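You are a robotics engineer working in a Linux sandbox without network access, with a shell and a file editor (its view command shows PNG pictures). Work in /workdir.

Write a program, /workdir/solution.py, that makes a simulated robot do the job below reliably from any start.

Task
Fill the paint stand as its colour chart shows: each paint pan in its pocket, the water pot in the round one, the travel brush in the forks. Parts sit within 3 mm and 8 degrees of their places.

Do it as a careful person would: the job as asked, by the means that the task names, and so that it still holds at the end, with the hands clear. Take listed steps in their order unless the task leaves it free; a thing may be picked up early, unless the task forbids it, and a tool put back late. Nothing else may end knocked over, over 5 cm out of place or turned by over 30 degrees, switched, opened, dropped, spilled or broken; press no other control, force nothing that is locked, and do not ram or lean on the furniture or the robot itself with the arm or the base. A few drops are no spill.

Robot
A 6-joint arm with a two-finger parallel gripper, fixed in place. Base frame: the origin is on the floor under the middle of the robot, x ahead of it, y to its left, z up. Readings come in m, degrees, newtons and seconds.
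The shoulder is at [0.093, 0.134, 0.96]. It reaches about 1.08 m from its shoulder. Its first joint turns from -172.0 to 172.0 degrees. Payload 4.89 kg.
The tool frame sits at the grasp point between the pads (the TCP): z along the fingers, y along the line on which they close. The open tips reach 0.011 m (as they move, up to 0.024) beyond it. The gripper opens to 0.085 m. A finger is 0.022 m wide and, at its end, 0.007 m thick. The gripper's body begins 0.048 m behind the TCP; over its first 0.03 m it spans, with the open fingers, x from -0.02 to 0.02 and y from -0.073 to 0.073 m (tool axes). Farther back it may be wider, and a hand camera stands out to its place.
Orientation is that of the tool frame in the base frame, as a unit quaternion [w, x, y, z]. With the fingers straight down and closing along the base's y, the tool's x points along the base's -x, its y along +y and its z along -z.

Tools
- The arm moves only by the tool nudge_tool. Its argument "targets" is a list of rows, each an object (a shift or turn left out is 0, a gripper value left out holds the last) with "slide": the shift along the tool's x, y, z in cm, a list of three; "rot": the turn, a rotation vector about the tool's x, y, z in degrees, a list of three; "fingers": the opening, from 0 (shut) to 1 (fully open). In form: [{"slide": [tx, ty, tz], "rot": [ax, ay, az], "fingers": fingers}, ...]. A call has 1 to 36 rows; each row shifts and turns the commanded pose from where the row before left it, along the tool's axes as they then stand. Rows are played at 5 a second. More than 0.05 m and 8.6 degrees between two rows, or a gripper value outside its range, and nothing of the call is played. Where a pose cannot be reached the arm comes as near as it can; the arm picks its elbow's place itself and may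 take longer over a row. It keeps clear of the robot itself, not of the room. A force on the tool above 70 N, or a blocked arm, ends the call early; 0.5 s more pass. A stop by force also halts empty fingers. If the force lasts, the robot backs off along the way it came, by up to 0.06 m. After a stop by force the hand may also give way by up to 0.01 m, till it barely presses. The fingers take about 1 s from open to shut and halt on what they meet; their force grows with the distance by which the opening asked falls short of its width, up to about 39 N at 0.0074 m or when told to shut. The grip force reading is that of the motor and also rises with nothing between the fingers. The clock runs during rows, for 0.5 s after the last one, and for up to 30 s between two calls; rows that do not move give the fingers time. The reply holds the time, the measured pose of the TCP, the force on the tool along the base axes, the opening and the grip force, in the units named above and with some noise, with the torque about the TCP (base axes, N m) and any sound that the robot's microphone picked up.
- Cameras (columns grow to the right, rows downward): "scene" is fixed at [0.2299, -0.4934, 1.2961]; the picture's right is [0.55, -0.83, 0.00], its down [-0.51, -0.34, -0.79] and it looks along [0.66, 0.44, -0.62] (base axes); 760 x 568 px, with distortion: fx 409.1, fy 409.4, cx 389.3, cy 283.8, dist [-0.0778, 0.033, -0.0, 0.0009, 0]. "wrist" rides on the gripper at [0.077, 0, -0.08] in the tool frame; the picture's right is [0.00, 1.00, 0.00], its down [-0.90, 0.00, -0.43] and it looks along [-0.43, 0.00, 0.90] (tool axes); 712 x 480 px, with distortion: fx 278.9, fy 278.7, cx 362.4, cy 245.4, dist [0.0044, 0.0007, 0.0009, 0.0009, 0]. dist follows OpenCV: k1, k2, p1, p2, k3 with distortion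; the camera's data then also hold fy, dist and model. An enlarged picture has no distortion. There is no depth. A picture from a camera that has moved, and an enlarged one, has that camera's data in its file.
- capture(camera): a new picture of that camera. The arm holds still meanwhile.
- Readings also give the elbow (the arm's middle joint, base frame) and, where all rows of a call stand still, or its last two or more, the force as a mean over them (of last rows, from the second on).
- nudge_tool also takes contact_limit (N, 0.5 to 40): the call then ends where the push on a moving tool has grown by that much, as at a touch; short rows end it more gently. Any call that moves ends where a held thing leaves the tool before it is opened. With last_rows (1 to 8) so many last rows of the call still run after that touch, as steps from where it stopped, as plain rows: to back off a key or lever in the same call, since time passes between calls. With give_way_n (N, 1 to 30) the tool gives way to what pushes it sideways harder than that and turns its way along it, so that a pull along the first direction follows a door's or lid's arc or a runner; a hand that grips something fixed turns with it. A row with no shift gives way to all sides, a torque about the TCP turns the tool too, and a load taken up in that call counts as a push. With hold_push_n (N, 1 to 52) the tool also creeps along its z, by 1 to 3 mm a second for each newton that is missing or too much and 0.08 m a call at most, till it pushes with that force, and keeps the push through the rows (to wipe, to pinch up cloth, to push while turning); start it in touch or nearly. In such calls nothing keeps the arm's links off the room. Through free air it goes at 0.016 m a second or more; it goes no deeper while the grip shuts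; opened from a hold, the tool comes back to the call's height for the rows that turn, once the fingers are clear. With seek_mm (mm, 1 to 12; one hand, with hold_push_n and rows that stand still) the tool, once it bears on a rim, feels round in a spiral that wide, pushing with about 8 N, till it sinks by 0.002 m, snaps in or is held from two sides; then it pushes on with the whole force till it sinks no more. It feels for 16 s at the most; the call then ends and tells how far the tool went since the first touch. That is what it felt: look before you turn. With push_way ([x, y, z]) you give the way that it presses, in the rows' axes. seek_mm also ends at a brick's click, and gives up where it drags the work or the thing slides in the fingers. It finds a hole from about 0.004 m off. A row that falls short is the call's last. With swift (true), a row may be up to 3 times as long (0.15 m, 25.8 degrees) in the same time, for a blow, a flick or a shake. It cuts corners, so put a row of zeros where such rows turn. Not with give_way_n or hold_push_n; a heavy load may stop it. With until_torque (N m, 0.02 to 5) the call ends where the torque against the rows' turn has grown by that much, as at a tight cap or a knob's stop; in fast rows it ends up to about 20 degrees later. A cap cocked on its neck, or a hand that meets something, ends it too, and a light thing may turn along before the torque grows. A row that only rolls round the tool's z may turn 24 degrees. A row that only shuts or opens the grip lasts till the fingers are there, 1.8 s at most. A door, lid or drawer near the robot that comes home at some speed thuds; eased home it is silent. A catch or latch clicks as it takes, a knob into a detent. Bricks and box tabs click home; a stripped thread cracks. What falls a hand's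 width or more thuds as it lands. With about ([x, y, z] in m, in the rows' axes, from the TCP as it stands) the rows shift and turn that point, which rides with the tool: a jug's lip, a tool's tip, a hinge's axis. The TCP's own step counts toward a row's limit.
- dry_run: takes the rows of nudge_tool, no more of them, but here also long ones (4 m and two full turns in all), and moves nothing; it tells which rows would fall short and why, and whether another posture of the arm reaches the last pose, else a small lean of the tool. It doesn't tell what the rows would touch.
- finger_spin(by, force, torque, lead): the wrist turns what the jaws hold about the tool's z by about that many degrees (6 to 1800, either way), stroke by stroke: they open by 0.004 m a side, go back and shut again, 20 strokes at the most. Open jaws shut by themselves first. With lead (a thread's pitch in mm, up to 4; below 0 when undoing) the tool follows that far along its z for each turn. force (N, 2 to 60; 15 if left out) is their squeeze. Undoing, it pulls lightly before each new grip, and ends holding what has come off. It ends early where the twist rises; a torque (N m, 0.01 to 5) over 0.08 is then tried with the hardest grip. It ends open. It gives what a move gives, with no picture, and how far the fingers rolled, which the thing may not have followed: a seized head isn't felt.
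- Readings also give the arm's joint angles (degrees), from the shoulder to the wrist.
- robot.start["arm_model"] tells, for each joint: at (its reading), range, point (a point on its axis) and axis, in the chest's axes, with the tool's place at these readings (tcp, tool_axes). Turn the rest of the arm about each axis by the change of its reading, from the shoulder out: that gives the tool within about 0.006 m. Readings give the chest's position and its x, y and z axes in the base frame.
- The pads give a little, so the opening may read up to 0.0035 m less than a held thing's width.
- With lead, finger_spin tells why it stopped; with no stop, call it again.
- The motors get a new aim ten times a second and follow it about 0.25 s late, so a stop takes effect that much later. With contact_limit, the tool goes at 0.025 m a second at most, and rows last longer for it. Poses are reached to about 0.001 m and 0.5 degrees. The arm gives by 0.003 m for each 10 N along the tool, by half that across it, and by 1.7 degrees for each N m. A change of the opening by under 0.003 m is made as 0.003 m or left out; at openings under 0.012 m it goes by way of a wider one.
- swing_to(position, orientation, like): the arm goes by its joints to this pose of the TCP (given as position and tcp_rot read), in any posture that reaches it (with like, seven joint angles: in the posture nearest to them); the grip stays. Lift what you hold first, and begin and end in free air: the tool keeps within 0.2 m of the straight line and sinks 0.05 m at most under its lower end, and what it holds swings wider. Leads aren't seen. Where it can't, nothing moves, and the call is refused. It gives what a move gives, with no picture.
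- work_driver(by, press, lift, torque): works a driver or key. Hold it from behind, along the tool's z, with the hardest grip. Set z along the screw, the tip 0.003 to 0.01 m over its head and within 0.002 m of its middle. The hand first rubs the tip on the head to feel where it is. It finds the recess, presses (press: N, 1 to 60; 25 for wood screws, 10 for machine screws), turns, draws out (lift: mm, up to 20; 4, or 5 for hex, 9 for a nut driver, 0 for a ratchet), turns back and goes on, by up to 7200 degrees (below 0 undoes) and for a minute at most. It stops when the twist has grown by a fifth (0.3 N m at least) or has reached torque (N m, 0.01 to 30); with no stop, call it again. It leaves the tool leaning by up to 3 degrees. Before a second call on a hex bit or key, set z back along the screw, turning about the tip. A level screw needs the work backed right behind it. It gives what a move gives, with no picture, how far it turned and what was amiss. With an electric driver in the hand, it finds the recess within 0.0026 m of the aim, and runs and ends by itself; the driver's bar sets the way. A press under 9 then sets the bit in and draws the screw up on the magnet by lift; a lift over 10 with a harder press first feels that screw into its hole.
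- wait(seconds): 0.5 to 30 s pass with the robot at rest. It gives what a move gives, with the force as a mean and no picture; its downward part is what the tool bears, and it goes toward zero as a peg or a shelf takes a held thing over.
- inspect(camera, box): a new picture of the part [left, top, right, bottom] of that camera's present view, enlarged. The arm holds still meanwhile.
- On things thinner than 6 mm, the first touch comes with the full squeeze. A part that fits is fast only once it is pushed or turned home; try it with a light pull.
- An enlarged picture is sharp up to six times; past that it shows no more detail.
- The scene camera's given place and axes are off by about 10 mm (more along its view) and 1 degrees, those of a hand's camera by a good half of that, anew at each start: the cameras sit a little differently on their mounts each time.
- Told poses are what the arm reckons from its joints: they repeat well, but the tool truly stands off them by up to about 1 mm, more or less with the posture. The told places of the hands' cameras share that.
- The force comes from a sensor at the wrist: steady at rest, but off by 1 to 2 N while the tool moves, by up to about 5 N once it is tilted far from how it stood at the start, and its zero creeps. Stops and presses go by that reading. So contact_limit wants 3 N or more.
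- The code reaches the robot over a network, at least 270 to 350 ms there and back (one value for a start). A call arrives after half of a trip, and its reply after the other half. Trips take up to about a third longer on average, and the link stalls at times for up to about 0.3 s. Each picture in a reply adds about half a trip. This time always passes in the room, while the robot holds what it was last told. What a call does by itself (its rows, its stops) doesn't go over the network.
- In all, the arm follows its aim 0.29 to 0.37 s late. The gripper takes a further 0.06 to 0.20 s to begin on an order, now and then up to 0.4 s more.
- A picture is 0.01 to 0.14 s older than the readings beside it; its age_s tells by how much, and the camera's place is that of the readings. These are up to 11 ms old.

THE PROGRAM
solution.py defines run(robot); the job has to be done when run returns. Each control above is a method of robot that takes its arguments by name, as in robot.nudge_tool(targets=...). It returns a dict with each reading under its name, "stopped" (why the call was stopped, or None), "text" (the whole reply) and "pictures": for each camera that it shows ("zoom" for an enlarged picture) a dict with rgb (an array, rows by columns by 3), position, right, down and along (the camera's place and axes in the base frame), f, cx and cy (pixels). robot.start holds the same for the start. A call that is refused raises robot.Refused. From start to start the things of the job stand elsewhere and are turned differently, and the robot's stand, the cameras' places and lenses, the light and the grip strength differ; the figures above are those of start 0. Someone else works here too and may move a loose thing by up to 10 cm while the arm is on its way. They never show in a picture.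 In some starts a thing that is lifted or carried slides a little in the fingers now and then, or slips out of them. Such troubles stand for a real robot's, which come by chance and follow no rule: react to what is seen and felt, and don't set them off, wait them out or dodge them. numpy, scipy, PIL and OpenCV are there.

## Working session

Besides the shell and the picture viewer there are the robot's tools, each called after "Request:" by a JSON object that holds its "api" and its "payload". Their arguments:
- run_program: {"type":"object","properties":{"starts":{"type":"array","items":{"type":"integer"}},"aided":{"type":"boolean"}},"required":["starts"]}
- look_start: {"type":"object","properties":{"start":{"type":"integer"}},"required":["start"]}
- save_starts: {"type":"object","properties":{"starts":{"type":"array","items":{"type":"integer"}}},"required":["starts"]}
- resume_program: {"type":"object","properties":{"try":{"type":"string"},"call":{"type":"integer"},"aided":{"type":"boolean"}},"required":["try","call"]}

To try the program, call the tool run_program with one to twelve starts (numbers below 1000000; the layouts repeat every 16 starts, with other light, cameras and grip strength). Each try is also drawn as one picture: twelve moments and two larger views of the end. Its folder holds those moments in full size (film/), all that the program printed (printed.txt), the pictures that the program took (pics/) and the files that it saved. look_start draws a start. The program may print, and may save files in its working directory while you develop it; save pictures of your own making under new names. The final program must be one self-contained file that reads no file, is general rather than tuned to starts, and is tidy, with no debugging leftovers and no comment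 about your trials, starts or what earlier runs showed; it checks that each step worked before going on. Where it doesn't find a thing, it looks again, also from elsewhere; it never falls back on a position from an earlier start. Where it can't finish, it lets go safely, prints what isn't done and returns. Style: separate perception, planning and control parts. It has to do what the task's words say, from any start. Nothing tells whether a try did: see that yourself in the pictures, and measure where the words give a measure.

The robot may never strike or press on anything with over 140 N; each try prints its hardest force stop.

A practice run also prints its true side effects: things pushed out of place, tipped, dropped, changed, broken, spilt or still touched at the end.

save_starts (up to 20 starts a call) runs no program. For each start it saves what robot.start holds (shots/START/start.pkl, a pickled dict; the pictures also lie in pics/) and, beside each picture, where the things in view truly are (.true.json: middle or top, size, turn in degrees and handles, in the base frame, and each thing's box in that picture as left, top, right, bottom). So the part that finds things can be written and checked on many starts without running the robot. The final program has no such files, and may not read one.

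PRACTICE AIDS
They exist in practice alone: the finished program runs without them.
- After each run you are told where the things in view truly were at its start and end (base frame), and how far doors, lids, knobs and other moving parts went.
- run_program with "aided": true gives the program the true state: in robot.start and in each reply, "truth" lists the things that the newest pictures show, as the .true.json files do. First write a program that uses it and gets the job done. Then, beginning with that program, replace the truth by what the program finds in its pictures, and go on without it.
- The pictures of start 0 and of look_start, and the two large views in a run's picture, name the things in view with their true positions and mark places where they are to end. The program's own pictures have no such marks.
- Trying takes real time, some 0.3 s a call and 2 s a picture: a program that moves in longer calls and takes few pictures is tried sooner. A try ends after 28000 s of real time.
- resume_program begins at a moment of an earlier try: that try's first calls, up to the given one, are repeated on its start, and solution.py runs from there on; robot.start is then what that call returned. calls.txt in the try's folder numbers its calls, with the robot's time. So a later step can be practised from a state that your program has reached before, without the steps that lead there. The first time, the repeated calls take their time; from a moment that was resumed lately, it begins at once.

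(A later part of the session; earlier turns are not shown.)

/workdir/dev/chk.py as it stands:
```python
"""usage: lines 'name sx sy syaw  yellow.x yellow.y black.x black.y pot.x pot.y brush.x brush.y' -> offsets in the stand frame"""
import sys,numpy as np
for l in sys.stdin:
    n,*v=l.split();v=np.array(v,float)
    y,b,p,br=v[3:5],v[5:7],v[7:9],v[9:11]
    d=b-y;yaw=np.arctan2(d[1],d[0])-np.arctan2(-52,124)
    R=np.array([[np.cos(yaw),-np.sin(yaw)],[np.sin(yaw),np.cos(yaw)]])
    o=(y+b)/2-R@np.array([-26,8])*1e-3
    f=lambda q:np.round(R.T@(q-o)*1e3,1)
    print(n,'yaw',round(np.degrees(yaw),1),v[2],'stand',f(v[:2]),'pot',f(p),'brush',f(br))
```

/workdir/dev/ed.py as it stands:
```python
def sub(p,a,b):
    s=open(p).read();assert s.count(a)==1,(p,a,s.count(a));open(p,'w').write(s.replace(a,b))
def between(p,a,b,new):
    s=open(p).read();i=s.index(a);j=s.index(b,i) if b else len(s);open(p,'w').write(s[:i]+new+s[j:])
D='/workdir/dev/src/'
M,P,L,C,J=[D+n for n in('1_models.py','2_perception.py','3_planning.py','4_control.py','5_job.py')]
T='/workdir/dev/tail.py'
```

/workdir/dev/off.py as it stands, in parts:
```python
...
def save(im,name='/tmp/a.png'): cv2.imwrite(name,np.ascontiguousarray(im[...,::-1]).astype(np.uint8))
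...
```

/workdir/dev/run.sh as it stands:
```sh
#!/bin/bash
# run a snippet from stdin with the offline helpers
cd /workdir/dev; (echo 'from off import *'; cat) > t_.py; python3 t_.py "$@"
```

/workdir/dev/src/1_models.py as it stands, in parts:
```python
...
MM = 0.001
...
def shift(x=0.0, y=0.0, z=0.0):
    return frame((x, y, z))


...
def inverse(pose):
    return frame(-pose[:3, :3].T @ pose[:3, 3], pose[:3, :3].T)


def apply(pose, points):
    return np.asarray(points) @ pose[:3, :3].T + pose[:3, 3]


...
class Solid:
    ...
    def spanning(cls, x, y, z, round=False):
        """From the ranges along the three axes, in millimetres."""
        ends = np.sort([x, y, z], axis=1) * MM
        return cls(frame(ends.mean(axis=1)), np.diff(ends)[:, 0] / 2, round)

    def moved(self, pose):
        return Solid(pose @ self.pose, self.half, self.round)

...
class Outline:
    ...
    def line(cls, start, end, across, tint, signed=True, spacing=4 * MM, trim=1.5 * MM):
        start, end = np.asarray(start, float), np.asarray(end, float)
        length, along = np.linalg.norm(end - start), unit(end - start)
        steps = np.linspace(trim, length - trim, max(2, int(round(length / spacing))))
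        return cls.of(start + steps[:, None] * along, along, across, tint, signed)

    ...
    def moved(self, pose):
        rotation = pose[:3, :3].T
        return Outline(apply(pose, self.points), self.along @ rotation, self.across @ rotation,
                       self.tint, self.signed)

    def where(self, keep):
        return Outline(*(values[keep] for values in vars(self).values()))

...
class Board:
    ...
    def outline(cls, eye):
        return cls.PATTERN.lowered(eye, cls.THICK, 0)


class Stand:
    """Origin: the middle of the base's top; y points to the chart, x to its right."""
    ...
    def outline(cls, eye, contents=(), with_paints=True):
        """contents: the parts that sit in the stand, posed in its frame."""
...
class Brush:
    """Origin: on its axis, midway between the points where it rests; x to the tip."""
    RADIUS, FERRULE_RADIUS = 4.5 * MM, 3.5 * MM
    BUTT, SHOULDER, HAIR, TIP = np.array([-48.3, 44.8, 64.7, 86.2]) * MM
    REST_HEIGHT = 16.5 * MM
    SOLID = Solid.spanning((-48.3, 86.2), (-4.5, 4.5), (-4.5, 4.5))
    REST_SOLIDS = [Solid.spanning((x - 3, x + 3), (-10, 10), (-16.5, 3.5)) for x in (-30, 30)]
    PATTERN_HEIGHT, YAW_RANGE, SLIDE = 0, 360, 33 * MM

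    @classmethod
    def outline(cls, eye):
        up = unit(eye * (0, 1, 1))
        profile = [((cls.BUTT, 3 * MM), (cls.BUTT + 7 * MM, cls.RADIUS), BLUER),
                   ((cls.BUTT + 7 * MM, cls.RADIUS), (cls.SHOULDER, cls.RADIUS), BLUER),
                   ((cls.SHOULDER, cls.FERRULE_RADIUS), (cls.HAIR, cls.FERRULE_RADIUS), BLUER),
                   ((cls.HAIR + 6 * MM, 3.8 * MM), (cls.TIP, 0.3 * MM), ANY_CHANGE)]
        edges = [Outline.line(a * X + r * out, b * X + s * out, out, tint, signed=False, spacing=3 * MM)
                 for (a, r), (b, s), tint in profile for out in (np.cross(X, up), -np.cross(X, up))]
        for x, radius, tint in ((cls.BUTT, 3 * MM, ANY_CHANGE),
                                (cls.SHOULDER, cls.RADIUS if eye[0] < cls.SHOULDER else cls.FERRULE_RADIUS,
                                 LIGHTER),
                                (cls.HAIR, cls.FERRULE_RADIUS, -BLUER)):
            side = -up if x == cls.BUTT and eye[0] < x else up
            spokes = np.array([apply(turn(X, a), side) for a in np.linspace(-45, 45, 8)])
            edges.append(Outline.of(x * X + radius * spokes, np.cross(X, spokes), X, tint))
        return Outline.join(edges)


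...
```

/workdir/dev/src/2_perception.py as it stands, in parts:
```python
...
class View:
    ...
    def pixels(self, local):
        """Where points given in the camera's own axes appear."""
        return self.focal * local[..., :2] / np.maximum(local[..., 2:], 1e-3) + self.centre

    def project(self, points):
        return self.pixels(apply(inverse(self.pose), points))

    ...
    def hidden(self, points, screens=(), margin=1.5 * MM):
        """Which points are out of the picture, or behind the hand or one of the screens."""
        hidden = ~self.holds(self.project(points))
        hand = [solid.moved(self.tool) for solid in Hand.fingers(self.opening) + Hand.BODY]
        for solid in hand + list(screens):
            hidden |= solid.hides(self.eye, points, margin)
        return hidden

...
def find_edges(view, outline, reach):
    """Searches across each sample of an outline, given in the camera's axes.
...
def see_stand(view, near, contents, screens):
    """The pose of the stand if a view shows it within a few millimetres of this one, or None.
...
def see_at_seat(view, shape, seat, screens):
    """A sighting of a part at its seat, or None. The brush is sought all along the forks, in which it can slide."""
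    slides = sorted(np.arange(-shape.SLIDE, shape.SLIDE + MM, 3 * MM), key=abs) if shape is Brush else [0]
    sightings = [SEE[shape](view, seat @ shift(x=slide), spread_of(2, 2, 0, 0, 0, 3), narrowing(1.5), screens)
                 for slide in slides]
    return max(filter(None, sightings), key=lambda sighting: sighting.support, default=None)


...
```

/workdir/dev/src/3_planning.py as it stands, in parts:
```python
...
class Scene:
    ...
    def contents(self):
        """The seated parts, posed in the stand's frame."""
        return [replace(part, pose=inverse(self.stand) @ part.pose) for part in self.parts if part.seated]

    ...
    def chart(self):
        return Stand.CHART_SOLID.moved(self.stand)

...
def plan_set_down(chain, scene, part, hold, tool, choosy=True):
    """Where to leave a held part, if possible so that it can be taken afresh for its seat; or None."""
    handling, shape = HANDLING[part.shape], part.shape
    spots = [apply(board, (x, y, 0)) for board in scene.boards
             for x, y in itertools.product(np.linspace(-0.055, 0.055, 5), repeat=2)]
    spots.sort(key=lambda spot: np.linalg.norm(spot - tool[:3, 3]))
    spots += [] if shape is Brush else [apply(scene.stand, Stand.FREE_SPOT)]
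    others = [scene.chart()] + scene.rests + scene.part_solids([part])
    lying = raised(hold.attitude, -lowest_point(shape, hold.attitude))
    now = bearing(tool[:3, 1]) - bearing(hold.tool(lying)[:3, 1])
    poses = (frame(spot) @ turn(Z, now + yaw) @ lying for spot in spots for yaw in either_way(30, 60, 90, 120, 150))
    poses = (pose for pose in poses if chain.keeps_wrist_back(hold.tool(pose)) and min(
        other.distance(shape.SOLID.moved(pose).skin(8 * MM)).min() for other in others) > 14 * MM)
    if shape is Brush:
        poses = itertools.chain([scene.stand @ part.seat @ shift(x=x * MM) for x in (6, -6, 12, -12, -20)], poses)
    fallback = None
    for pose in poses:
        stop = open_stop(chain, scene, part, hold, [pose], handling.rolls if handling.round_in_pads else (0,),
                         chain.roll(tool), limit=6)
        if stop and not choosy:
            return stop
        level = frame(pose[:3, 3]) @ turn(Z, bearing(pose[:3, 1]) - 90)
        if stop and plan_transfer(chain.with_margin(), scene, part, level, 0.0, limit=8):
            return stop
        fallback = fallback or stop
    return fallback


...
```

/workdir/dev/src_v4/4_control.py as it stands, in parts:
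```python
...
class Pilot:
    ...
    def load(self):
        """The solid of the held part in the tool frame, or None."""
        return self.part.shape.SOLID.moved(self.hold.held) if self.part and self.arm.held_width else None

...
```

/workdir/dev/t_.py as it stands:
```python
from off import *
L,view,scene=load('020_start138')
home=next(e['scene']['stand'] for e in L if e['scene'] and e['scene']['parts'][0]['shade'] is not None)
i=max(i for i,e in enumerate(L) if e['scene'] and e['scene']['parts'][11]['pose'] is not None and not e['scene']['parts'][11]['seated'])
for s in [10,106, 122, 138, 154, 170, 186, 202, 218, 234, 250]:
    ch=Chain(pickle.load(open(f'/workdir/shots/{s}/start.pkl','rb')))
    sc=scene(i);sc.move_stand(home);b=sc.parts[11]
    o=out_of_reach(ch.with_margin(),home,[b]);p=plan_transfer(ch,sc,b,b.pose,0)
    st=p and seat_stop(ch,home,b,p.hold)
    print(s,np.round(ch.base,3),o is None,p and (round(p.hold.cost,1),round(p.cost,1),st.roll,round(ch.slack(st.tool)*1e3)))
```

```bash
cd /workdir; dev/run.sh <<'E'
import re
T={'020_start112':-1.75,'020_start113':1.15,'020_start114':-1.15,'020_start115':-.35,'020_start124':-.35,'020_start125':.35,'020_start126':1.45,'020_start127':-.85,'020_start138':-.15,'020_start132':-.75,'020_start133':1.55,'019_start106':-.55,'022_start122':1.6,'022_start42':1.2}
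def cross(v,pose,scr):
    o=Brush.outline(apply(inverse(pose),v.eye));n=len(o.points);out=[]
    for k in range(3):
        m=np.zeros(n,bool);m[n-24+8*k:n-16+8*k]=True;e=o.where(m);e=e.where(~v.hidden(apply(pose,e.points),scr,0.0))
        if len(e.points)<5: out.append(np.nan);continue
        mv=e.moved(inverse(v.pose)@pose);px,nr,st=find_edges(v,mv,3*MM)
        p0=v.pixels(mv.points);d=v.pixels(mv.points+MM*mv.across)-p0
        out.append(np.median(np.sum((px-p0)*nr,1)/np.sum(d*nr,1)))
    return np.array(out)
for r,t in T.items():
    L,view,scene=load(r)
    i,nt=[(i,n) for i,e in enumerate(L) for n in e['notes'] if n[0]=='hand' and n[1]=='Brush'][-1]
    v=view(i);held=inverse(v.tool)@nt[3]
    c=cross(v,nt[3],[])
    fin=[]
    for j in (i+2,len(L)-1):
        w=view(j);sc=scene(j);st=see_stand(w,sc.stand,sc.contents(),[]);fin.append(np.round(cross(w,st@Stand.BRUSH_SEAT,[sc.chart()])-t,1).tolist())
    print(r[4:],t,'head',round(held[0,0]),'z',round(held[2,3]*1e3,1),'hand',np.round(c,1).tolist(),'dz',round(((inverse(v.tool)@nt[3])-(inverse(v.tool)@nt[2]))[2,3]*1e3,1),fin)
E
```

```text
start112 -1.75 head -1 z 17.2 hand [0.0, -0.0, -0.1] dz -0.3 [[1.8, 0.1, -0.6], [1.6, 0.4, -0.0]]
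start113 1.15 head 1 z 17.6 hand [0.0, -0.0, -0.1] dz 0.1 [[0.8, -0.9, -0.9], [0.1, -1.1, -1.3]]
start114 -1.15 head -1 z 17.6 hand [0.0, -0.0, 0.0] dz 0.2 [[0.7, -1.0, -1.6], [0.6, -0.7, -1.2]]
start115 -0.35 head 1 z 17.9 hand [0.0, 0.0, 0.0] dz 0.4 [[1.8, 0.4, 0.3], [1.6, 0.3, 0.4]]
start124 -0.35 head 1 z 18.2 hand [0.0, 0.0, -0.0] dz 0.7 [[1.2, -0.4, -0.3], [0.9, -0.6, -1.2]]
start125 0.35 head 1 z 16.1 hand [-0.4, -0.0, 0.1] dz -1.4 [[1.0, -0.6, -0.6], [0.0, -1.2, -1.2]]
start126 1.45 head 1 z 16.2 hand [-0.8, -0.0, 0.1] dz -1.3 [[0.6, -1.3, -1.3], [0.2, -1.4, -1.4]]
start127 -0.85 head -1 z 18.5 hand [0.0, -0.4, 0.1] dz 1.0 [[0.3, -1.7, -1.5], [0.2, -1.0, 0.2]]
start138 -0.15 head 1 z 17.8 hand [0.0, 0.0, -0.1] dz 0.3 [[1.4, -0.1, -0.0], [1.2, -0.2, -1.0]]
start132 -0.75 head -1 z 18.9 hand [0.0, -0.1, -0.0] dz 1.4 [[0.7, -0.7, -1.4], [1.0, -0.2, 0.0]]
start133 1.55 head 1 z 17.1 hand [-0.5, 0.0, -0.1] dz -0.4 [[0.8, -1.2, -1.4], [-0.3, -1.6, -1.6]]
start106 -0.55 head 1 z 17.8 hand [0.0, 0.0, -0.0] dz 0.3 [[2.5, 0.5, 0.4], [1.5, -0.2, -0.5]]
start122 1.6 head 1 z 18.1 hand [0.0, 0.0, 0.2] dz 0.6 [[0.5, -1.4, -1.4], [0.3, -1.4, -1.2]]
start42 1.2 head 1 z 18.8 hand [-3.2, 0.0, 0.0] dz 0.1 [[0.8, -1.3, -1.4], [0.3, -1.4, -1.6]]
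```

```bash
cd /workdir; dev/run.sh <<'E'
import re
def rect(v,pose,z,k=9):
    xs=np.arange(-56,92,1/k)*MM;ys=np.arange(-13,13,1/k)*MM;x,y=np.meshgrid(xs,ys)
    p=apply(pose,np.c_[x.ravel(),y.ravel(),np.full(x.size,z)]);px=v.project(p).reshape(x.shape+(2,)).astype(np.float32)
    im=cv2.remap(v.image,px,None,cv2.INTER_CUBIC);im=(255*(np.clip(im,0,255)/255)**.7).astype(np.uint8).copy()
    for m in (-48.3,-33,-27,27,33,44.8,64.7,86.2):
        c=int(round((m+56)*k))
        for y0 in range(0,im.shape[0],12): cv2.line(im,(c,y0),(c,y0+3),(255,255,0),1)
    return im
ims=[]
for r in ('020_start113','020_start126','020_start133'):
    L,view,scene=load(r)
    # on its rests, from the sweep
    cand=[i for i in range(7,14) if scene(i+1).parts[11].pose is not None]
    for i in cand[:1]:
        p=scene(i+1).parts[11].pose;ims.append(rect(view(i),p,3.5*MM))
    j=len(L)-1;w=view(j);sc=scene(j);st=see_stand(w,sc.stand,sc.contents(),[])
    s=see_at_seat(w,Brush,st@Stand.BRUSH_SEAT,[]);ims.append(rect(w,s.pose,3.5*MM))
save(np.vstack(ims))
E
```

```text
(no output)
```

View /tmp/a.png

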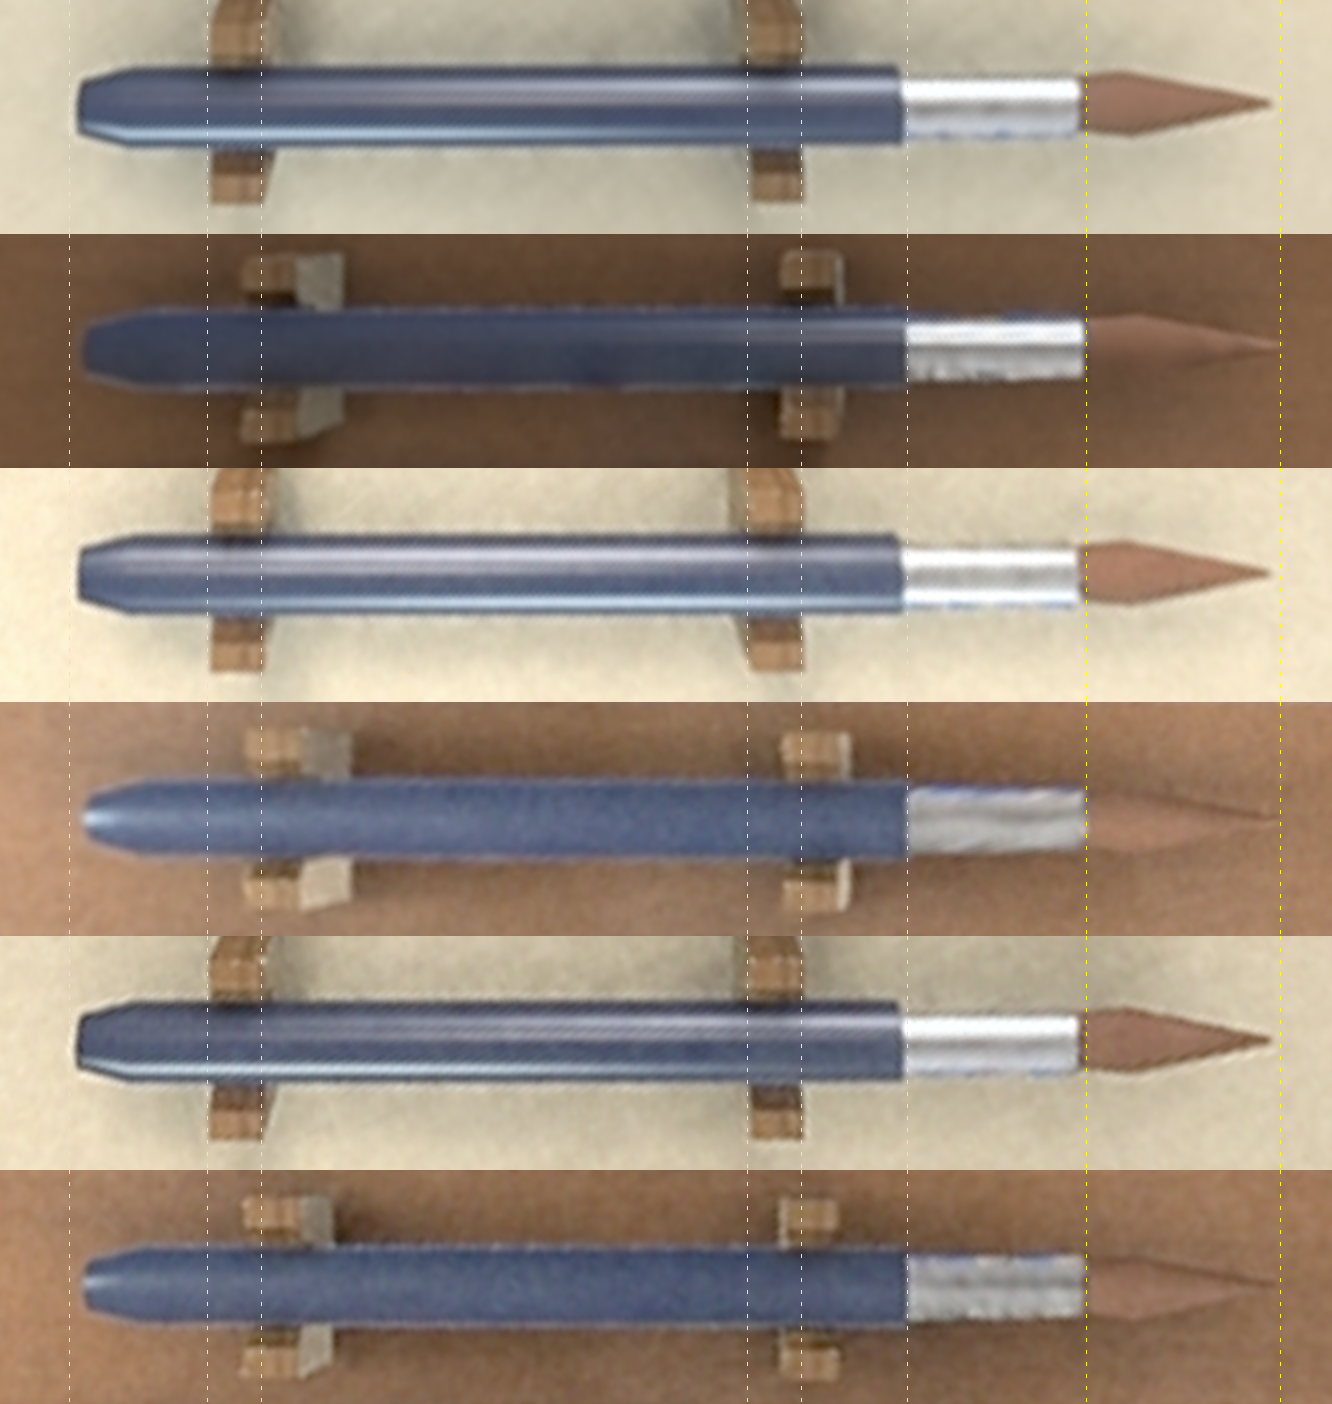

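```bash
cd /workdir; grep -n "BRUSH_SEAT =\|FORK_SOLIDS =" dev/src*/1_models.py runs/00[1-9]*start0/solution.py 2>/dev/null | cut -c1-200; dev/run.sh <<'E'
def rect(v,pose,z,k=10):
    xs=np.arange(-60,40,1/k)*MM;ys=np.arange(-40,-72,-1/k)*MM;x,y=np.meshgrid(xs,ys)
    p=apply(pose,np.c_[x.ravel(),y.ravel(),np.full(x.size,z)]);px=v.project(p).reshape(x.shape+(2,)).astype(np.float32)
    im=cv2.remap(v.image,px,None,cv2.INTER_CUBIC);im=(255*(np.clip(im,0,255)/255)**.7).astype(np.uint8).copy()
    for m,col in ((-47,0),(-41,0),(13,0),(19,0),(-43,1),(-37,1),(17,1),(23,1)):
        c=int(round((m+60)*k))
        for y0 in range(0,im.shape[0],12): cv2.line(im,(c,y0),(c,y0+3),((255,255,0),(0,255,255))[col],1)
    e=apply(inverse(pose),v.eye);cv2.putText(im,str(np.round(e*1e3)),(300,30),0,.8,(255,255,255),2)
    return im
ims=[]
L,view,scene=load('020_start113')
for i in (1,3,4,6):
    v=view(i);v.pose=v.told@L[9]['err'];ims.append(rect(v,L[7]['scene']['stand'],20*MM))
save(np.vstack(ims))
E
```

```text
dev/src/1_models.py:268:    BRUSH_SEAT = shift(-14 * MM, -55 * MM, 16.5 * MM)
dev/src/1_models.py:276:    FORK_SOLIDS = [Solid.spanning((x - 3, x + 3), (-65, -45), (0, 20)) for x in (-44, 16)]
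dev/src_v1/1_models.py:258:    BRUSH_SEAT = shift(-14 * MM, -55 * MM, 16.5 * MM)
dev/src_v1/1_models.py:265:    FORK_SOLIDS = [Solid.spanning((x - 3, x + 3), (-65, -45), (0, 20)) for x in (-44, 16)]
dev/src_v2/1_models.py:273:    BRUSH_SEAT = shift(-14 * MM, -55 * MM, 16.5 * MM)
dev/src_v2/1_models.py:281:    FORK_SOLIDS = [Solid.spanning((x - 3, x + 3), (-65, -45), (0, 20)) for x in (-44, 16)]
dev/src_v3/1_models.py:268:    BRUSH_SEAT = shift(-14 * MM, -55 * MM, 16.5 * MM)
dev/src_v3/1_models.py:276:    FORK_SOLIDS = [Solid.spanning((x - 3, x + 3), (-65, -45), (0, 20)) for x in (-44, 16)]
dev/src_v4/1_models.py:268:    BRUSH_SEAT = shift(-14 * MM, -55 * MM, 16.5 * MM)
dev/src_v4/1_models.py:276:    FORK_SOLIDS = [Solid.spanning((x - 3, x + 3), (-65, -45), (0, 20)) for x in (-44, 16)]
runs/009_start0/solution.py:259:    BRUSH_SEAT = shift(-14 * MM, -55 * MM, 16.5 * MM)
runs/009_start0/solution.py:266:    FORK_SOLIDS = [Solid.spanning((x - 3, x + 3), (-65, -45), (0, 20)) for x in (-44, 16)]
```

View /tmp/a.png

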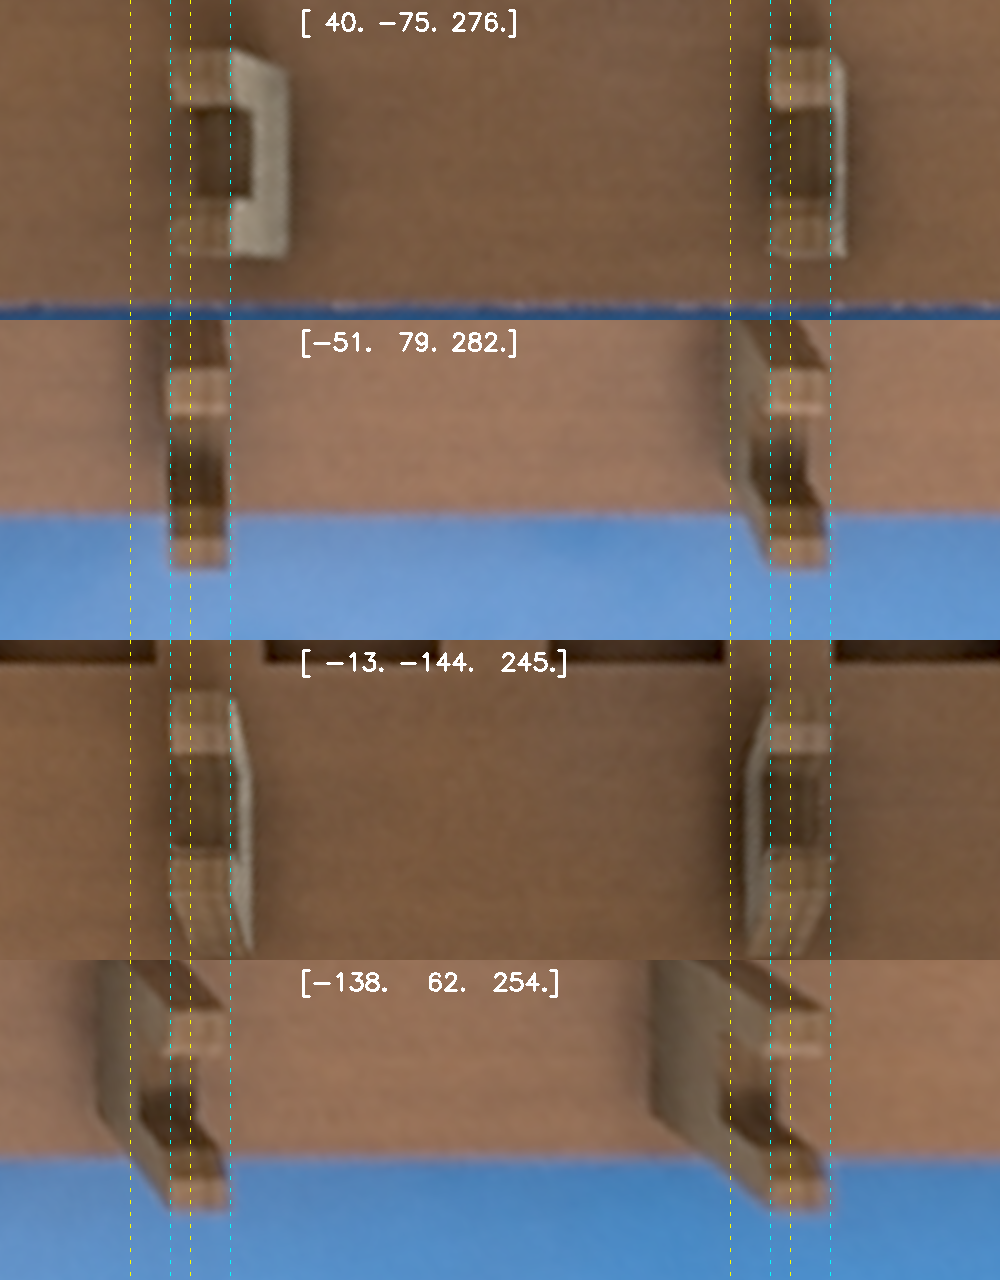

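```bash
cd /workdir; dev/run.sh <<'E'
def rect(v,pose,z,k=6):
    xs=np.arange(-56,36,1/k)*MM;ys=np.arange(-42,-68,-1/k)*MM;x,y=np.meshgrid(xs,ys)
    p=apply(pose,np.c_[x.ravel(),y.ravel(),np.full(x.size,z)]);px=v.project(p).reshape(x.shape+(2,)).astype(np.float32)
    im=cv2.remap(v.image,px,None,cv2.INTER_CUBIC);im=(255*(np.clip(im,0,255)/255)**.7).astype(np.uint8).copy()
    for m in (-43,-37,17,23):
        c=int(round((m+56)*k))
        for y0 in range(0,im.shape[0],12): cv2.line(im,(c,y0),(c,y0+3),(0,255,255),1)
    return im
runs=[os.path.dirname(f).split('/')[-1] for f in sorted(glob.glob('/workdir/runs/*/log.pkl'))]
by={int(r.split('start')[1])%16:r for r in runs if glob.glob(f'/workdir/runs/{r}/pics/*_zoom.png')}
ims=[]
for k in range(16):
    L,view,scene=load(by[k])
    i0=next(i for i,e in enumerate(L) if e['scene'] and e['scene']['parts'][0]['shade'] is not None)
    st=L[i0]['scene']['stand'];vs=[view(i) for i in range(i0-6,i0)]
    for v in vs: v.pose=v.told@L[i0]['err']
    v=min(vs,key=lambda v:np.linalg.norm(apply(inverse(st),v.eye)[:2]-(-.01,.03)))
    im=rect(v,st,20*MM);cv2.putText(im,f'{k} {by[k]}',(150,25),0,.6,(255,255,255),2);ims.append(im)
save(np.vstack([np.hstack(ims[i:i+2]) for i in range(0,16,2)]))
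E
```

```text
(no output)
```

View /tmp/a.png

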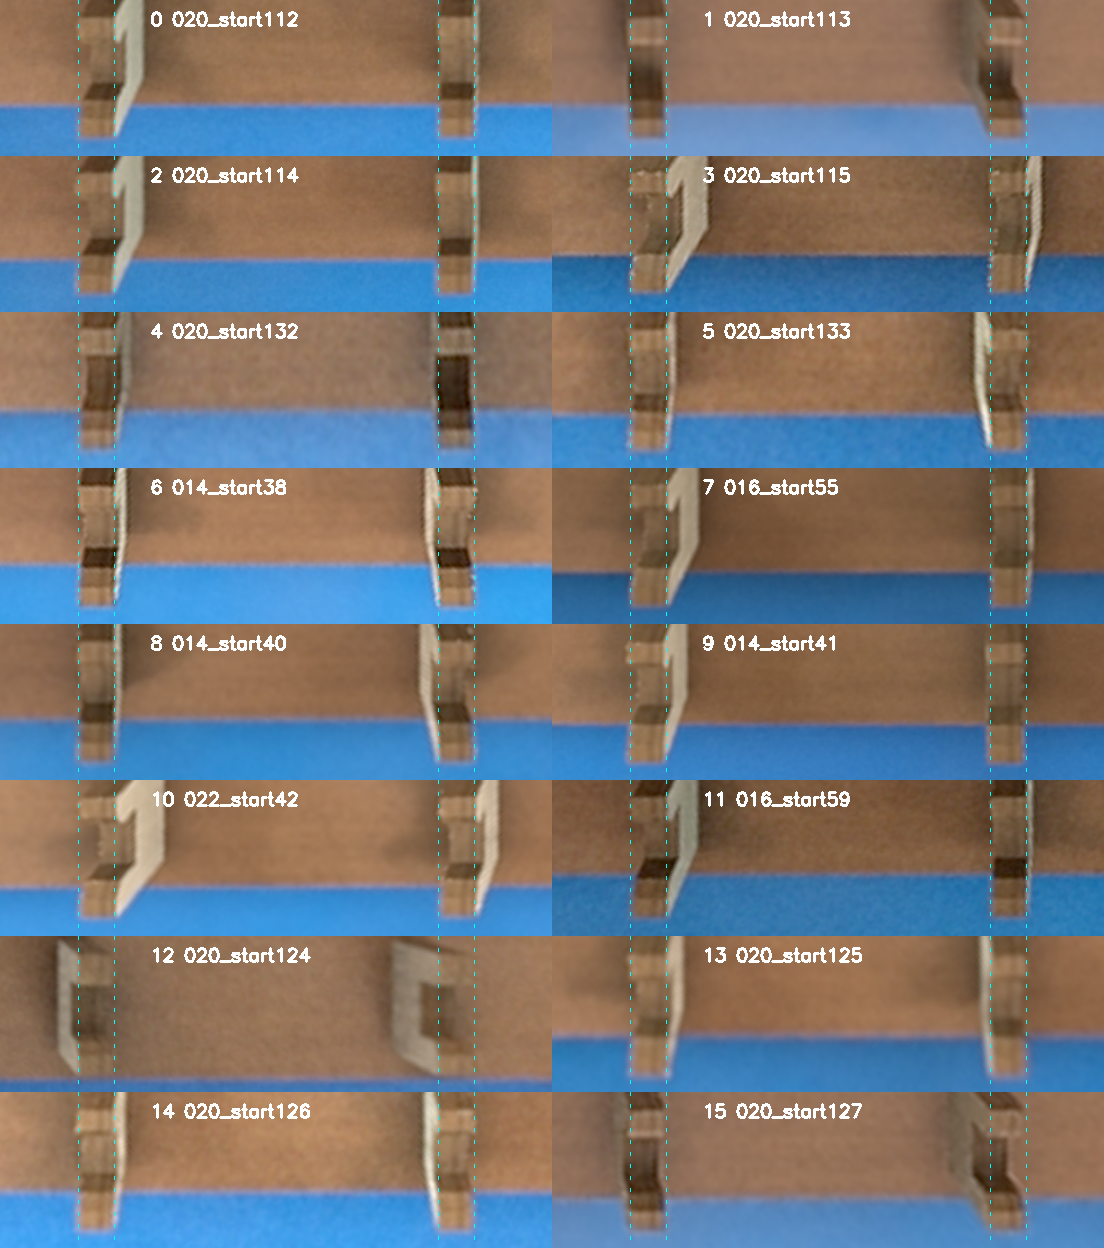

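Request:
{"api": "look_start", "payload": {"start": 1}}

```text
time: 0.0
position: [0.4209, -0.1004, 1.0567]
tcp_rot: [0.0, 0.0, 1.0, 0.0]
force: [0.0, 0.0, 0.0]
torque: [0.0, 0.0, 0.0]
gripper_width: 0.0851
finger_force: 0.2
joint angles: [-36.5, -18.8, 0.0, 118.1, 99.3, 90.0, -36.5]
elbow: [-0.046, 0.0869, 1.362]
chest position: [-0.0, 0.0, 0.9599]
chest axes: [[1.0, -0.0002, 0.0], [0.0002, 1.0, 0.0], [0.0, 0.0, 1.0]]
pictures: runs/023_start1/pics/000_scene.png, runs/023_start1/pics/000_wrist.png
```

```bash
cd /workdir
cat > /tmp/e.py <<'E'
from ed import *
sub(M,'shift(-14 * MM, -55 * MM, 16.5 * MM)','shift(-10 * MM, -55 * MM, 16.5 * MM)')
sub(M,'for x in (-44, 16)]','for x in (-40, 20)]')
sub(M,'np.array([-48.3, 44.8, 64.7, 86.2])','np.array([-47.4, 44.1, 63.9, 85.8])')
sub(M,'Solid.spanning((-48.3, 86.2), (-4.5, 4.5)','Solid.spanning((-48, 86), (-4.5, 4.5)')
sub(L,'for x in (6, -6, 12, -12, -20)]','for x in (6, -6, 10, -12, -20)]')
E
cd dev; PYTHONPATH=. python3 /tmp/e.py; cd ..; python3 -c "
import json
print(json.load(open('shots/1/pics/000_scene.true.json')) if 0 else [k for t in json.load(open('shots/1/pics/000_scene.true.json')) for k in ([t['name']] if isinstance(t,dict) else [t])])"
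```

```text
['time_s', 'things']
```

```bash
cd /workdir; ls; ls runs | tail -20; cat dev/build.sh; cat dev/chk.py
```

```text
dev
pics
runs
shots
solution.py
start0
017_start110
017_start111
018_start106
019_start106
019_start108
020_start112
020_start113
020_start114
020_start115
020_start122
020_start124
020_start125
020_start126
020_start127
020_start132
020_start133
020_start138
022_start122
022_start42
023_start1
#!/bin/bash
cd /workdir; cat dev/src/[0-9]*.py > solution.py
if [ "$1" != final ]; then echo "VERBOSE=0;DROPS=${1:-0}" >> solution.py; cat dev/tail.py >> solution.py; fi
python3 -c "import ast;ast.parse(open('/workdir/solution.py').read())"; wc -l solution.py
"""usage: lines 'name sx sy syaw  yellow.x yellow.y black.x black.y pot.x pot.y brush.x brush.y' -> offsets in the stand frame"""
import sys,numpy as np
for l in sys.stdin:
    n,*v=l.split();v=np.array(v,float)
    y,b,p,br=v[3:5],v[5:7],v[7:9],v[9:11]
    d=b-y;yaw=np.arctan2(d[1],d[0])-np.arctan2(-52,124)
    R=np.array([[np.cos(yaw),-np.sin(yaw)],[np.sin(yaw),np.cos(yaw)]])
    o=(y+b)/2-R@np.array([-26,8])*1e-3
    f=lambda q:np.round(R.T@(q-o)*1e3,1)
    print(n,'yaw',round(np.degrees(yaw),1),v[2],'stand',f(v[:2]),'pot',f(p),'brush',f(br))
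```

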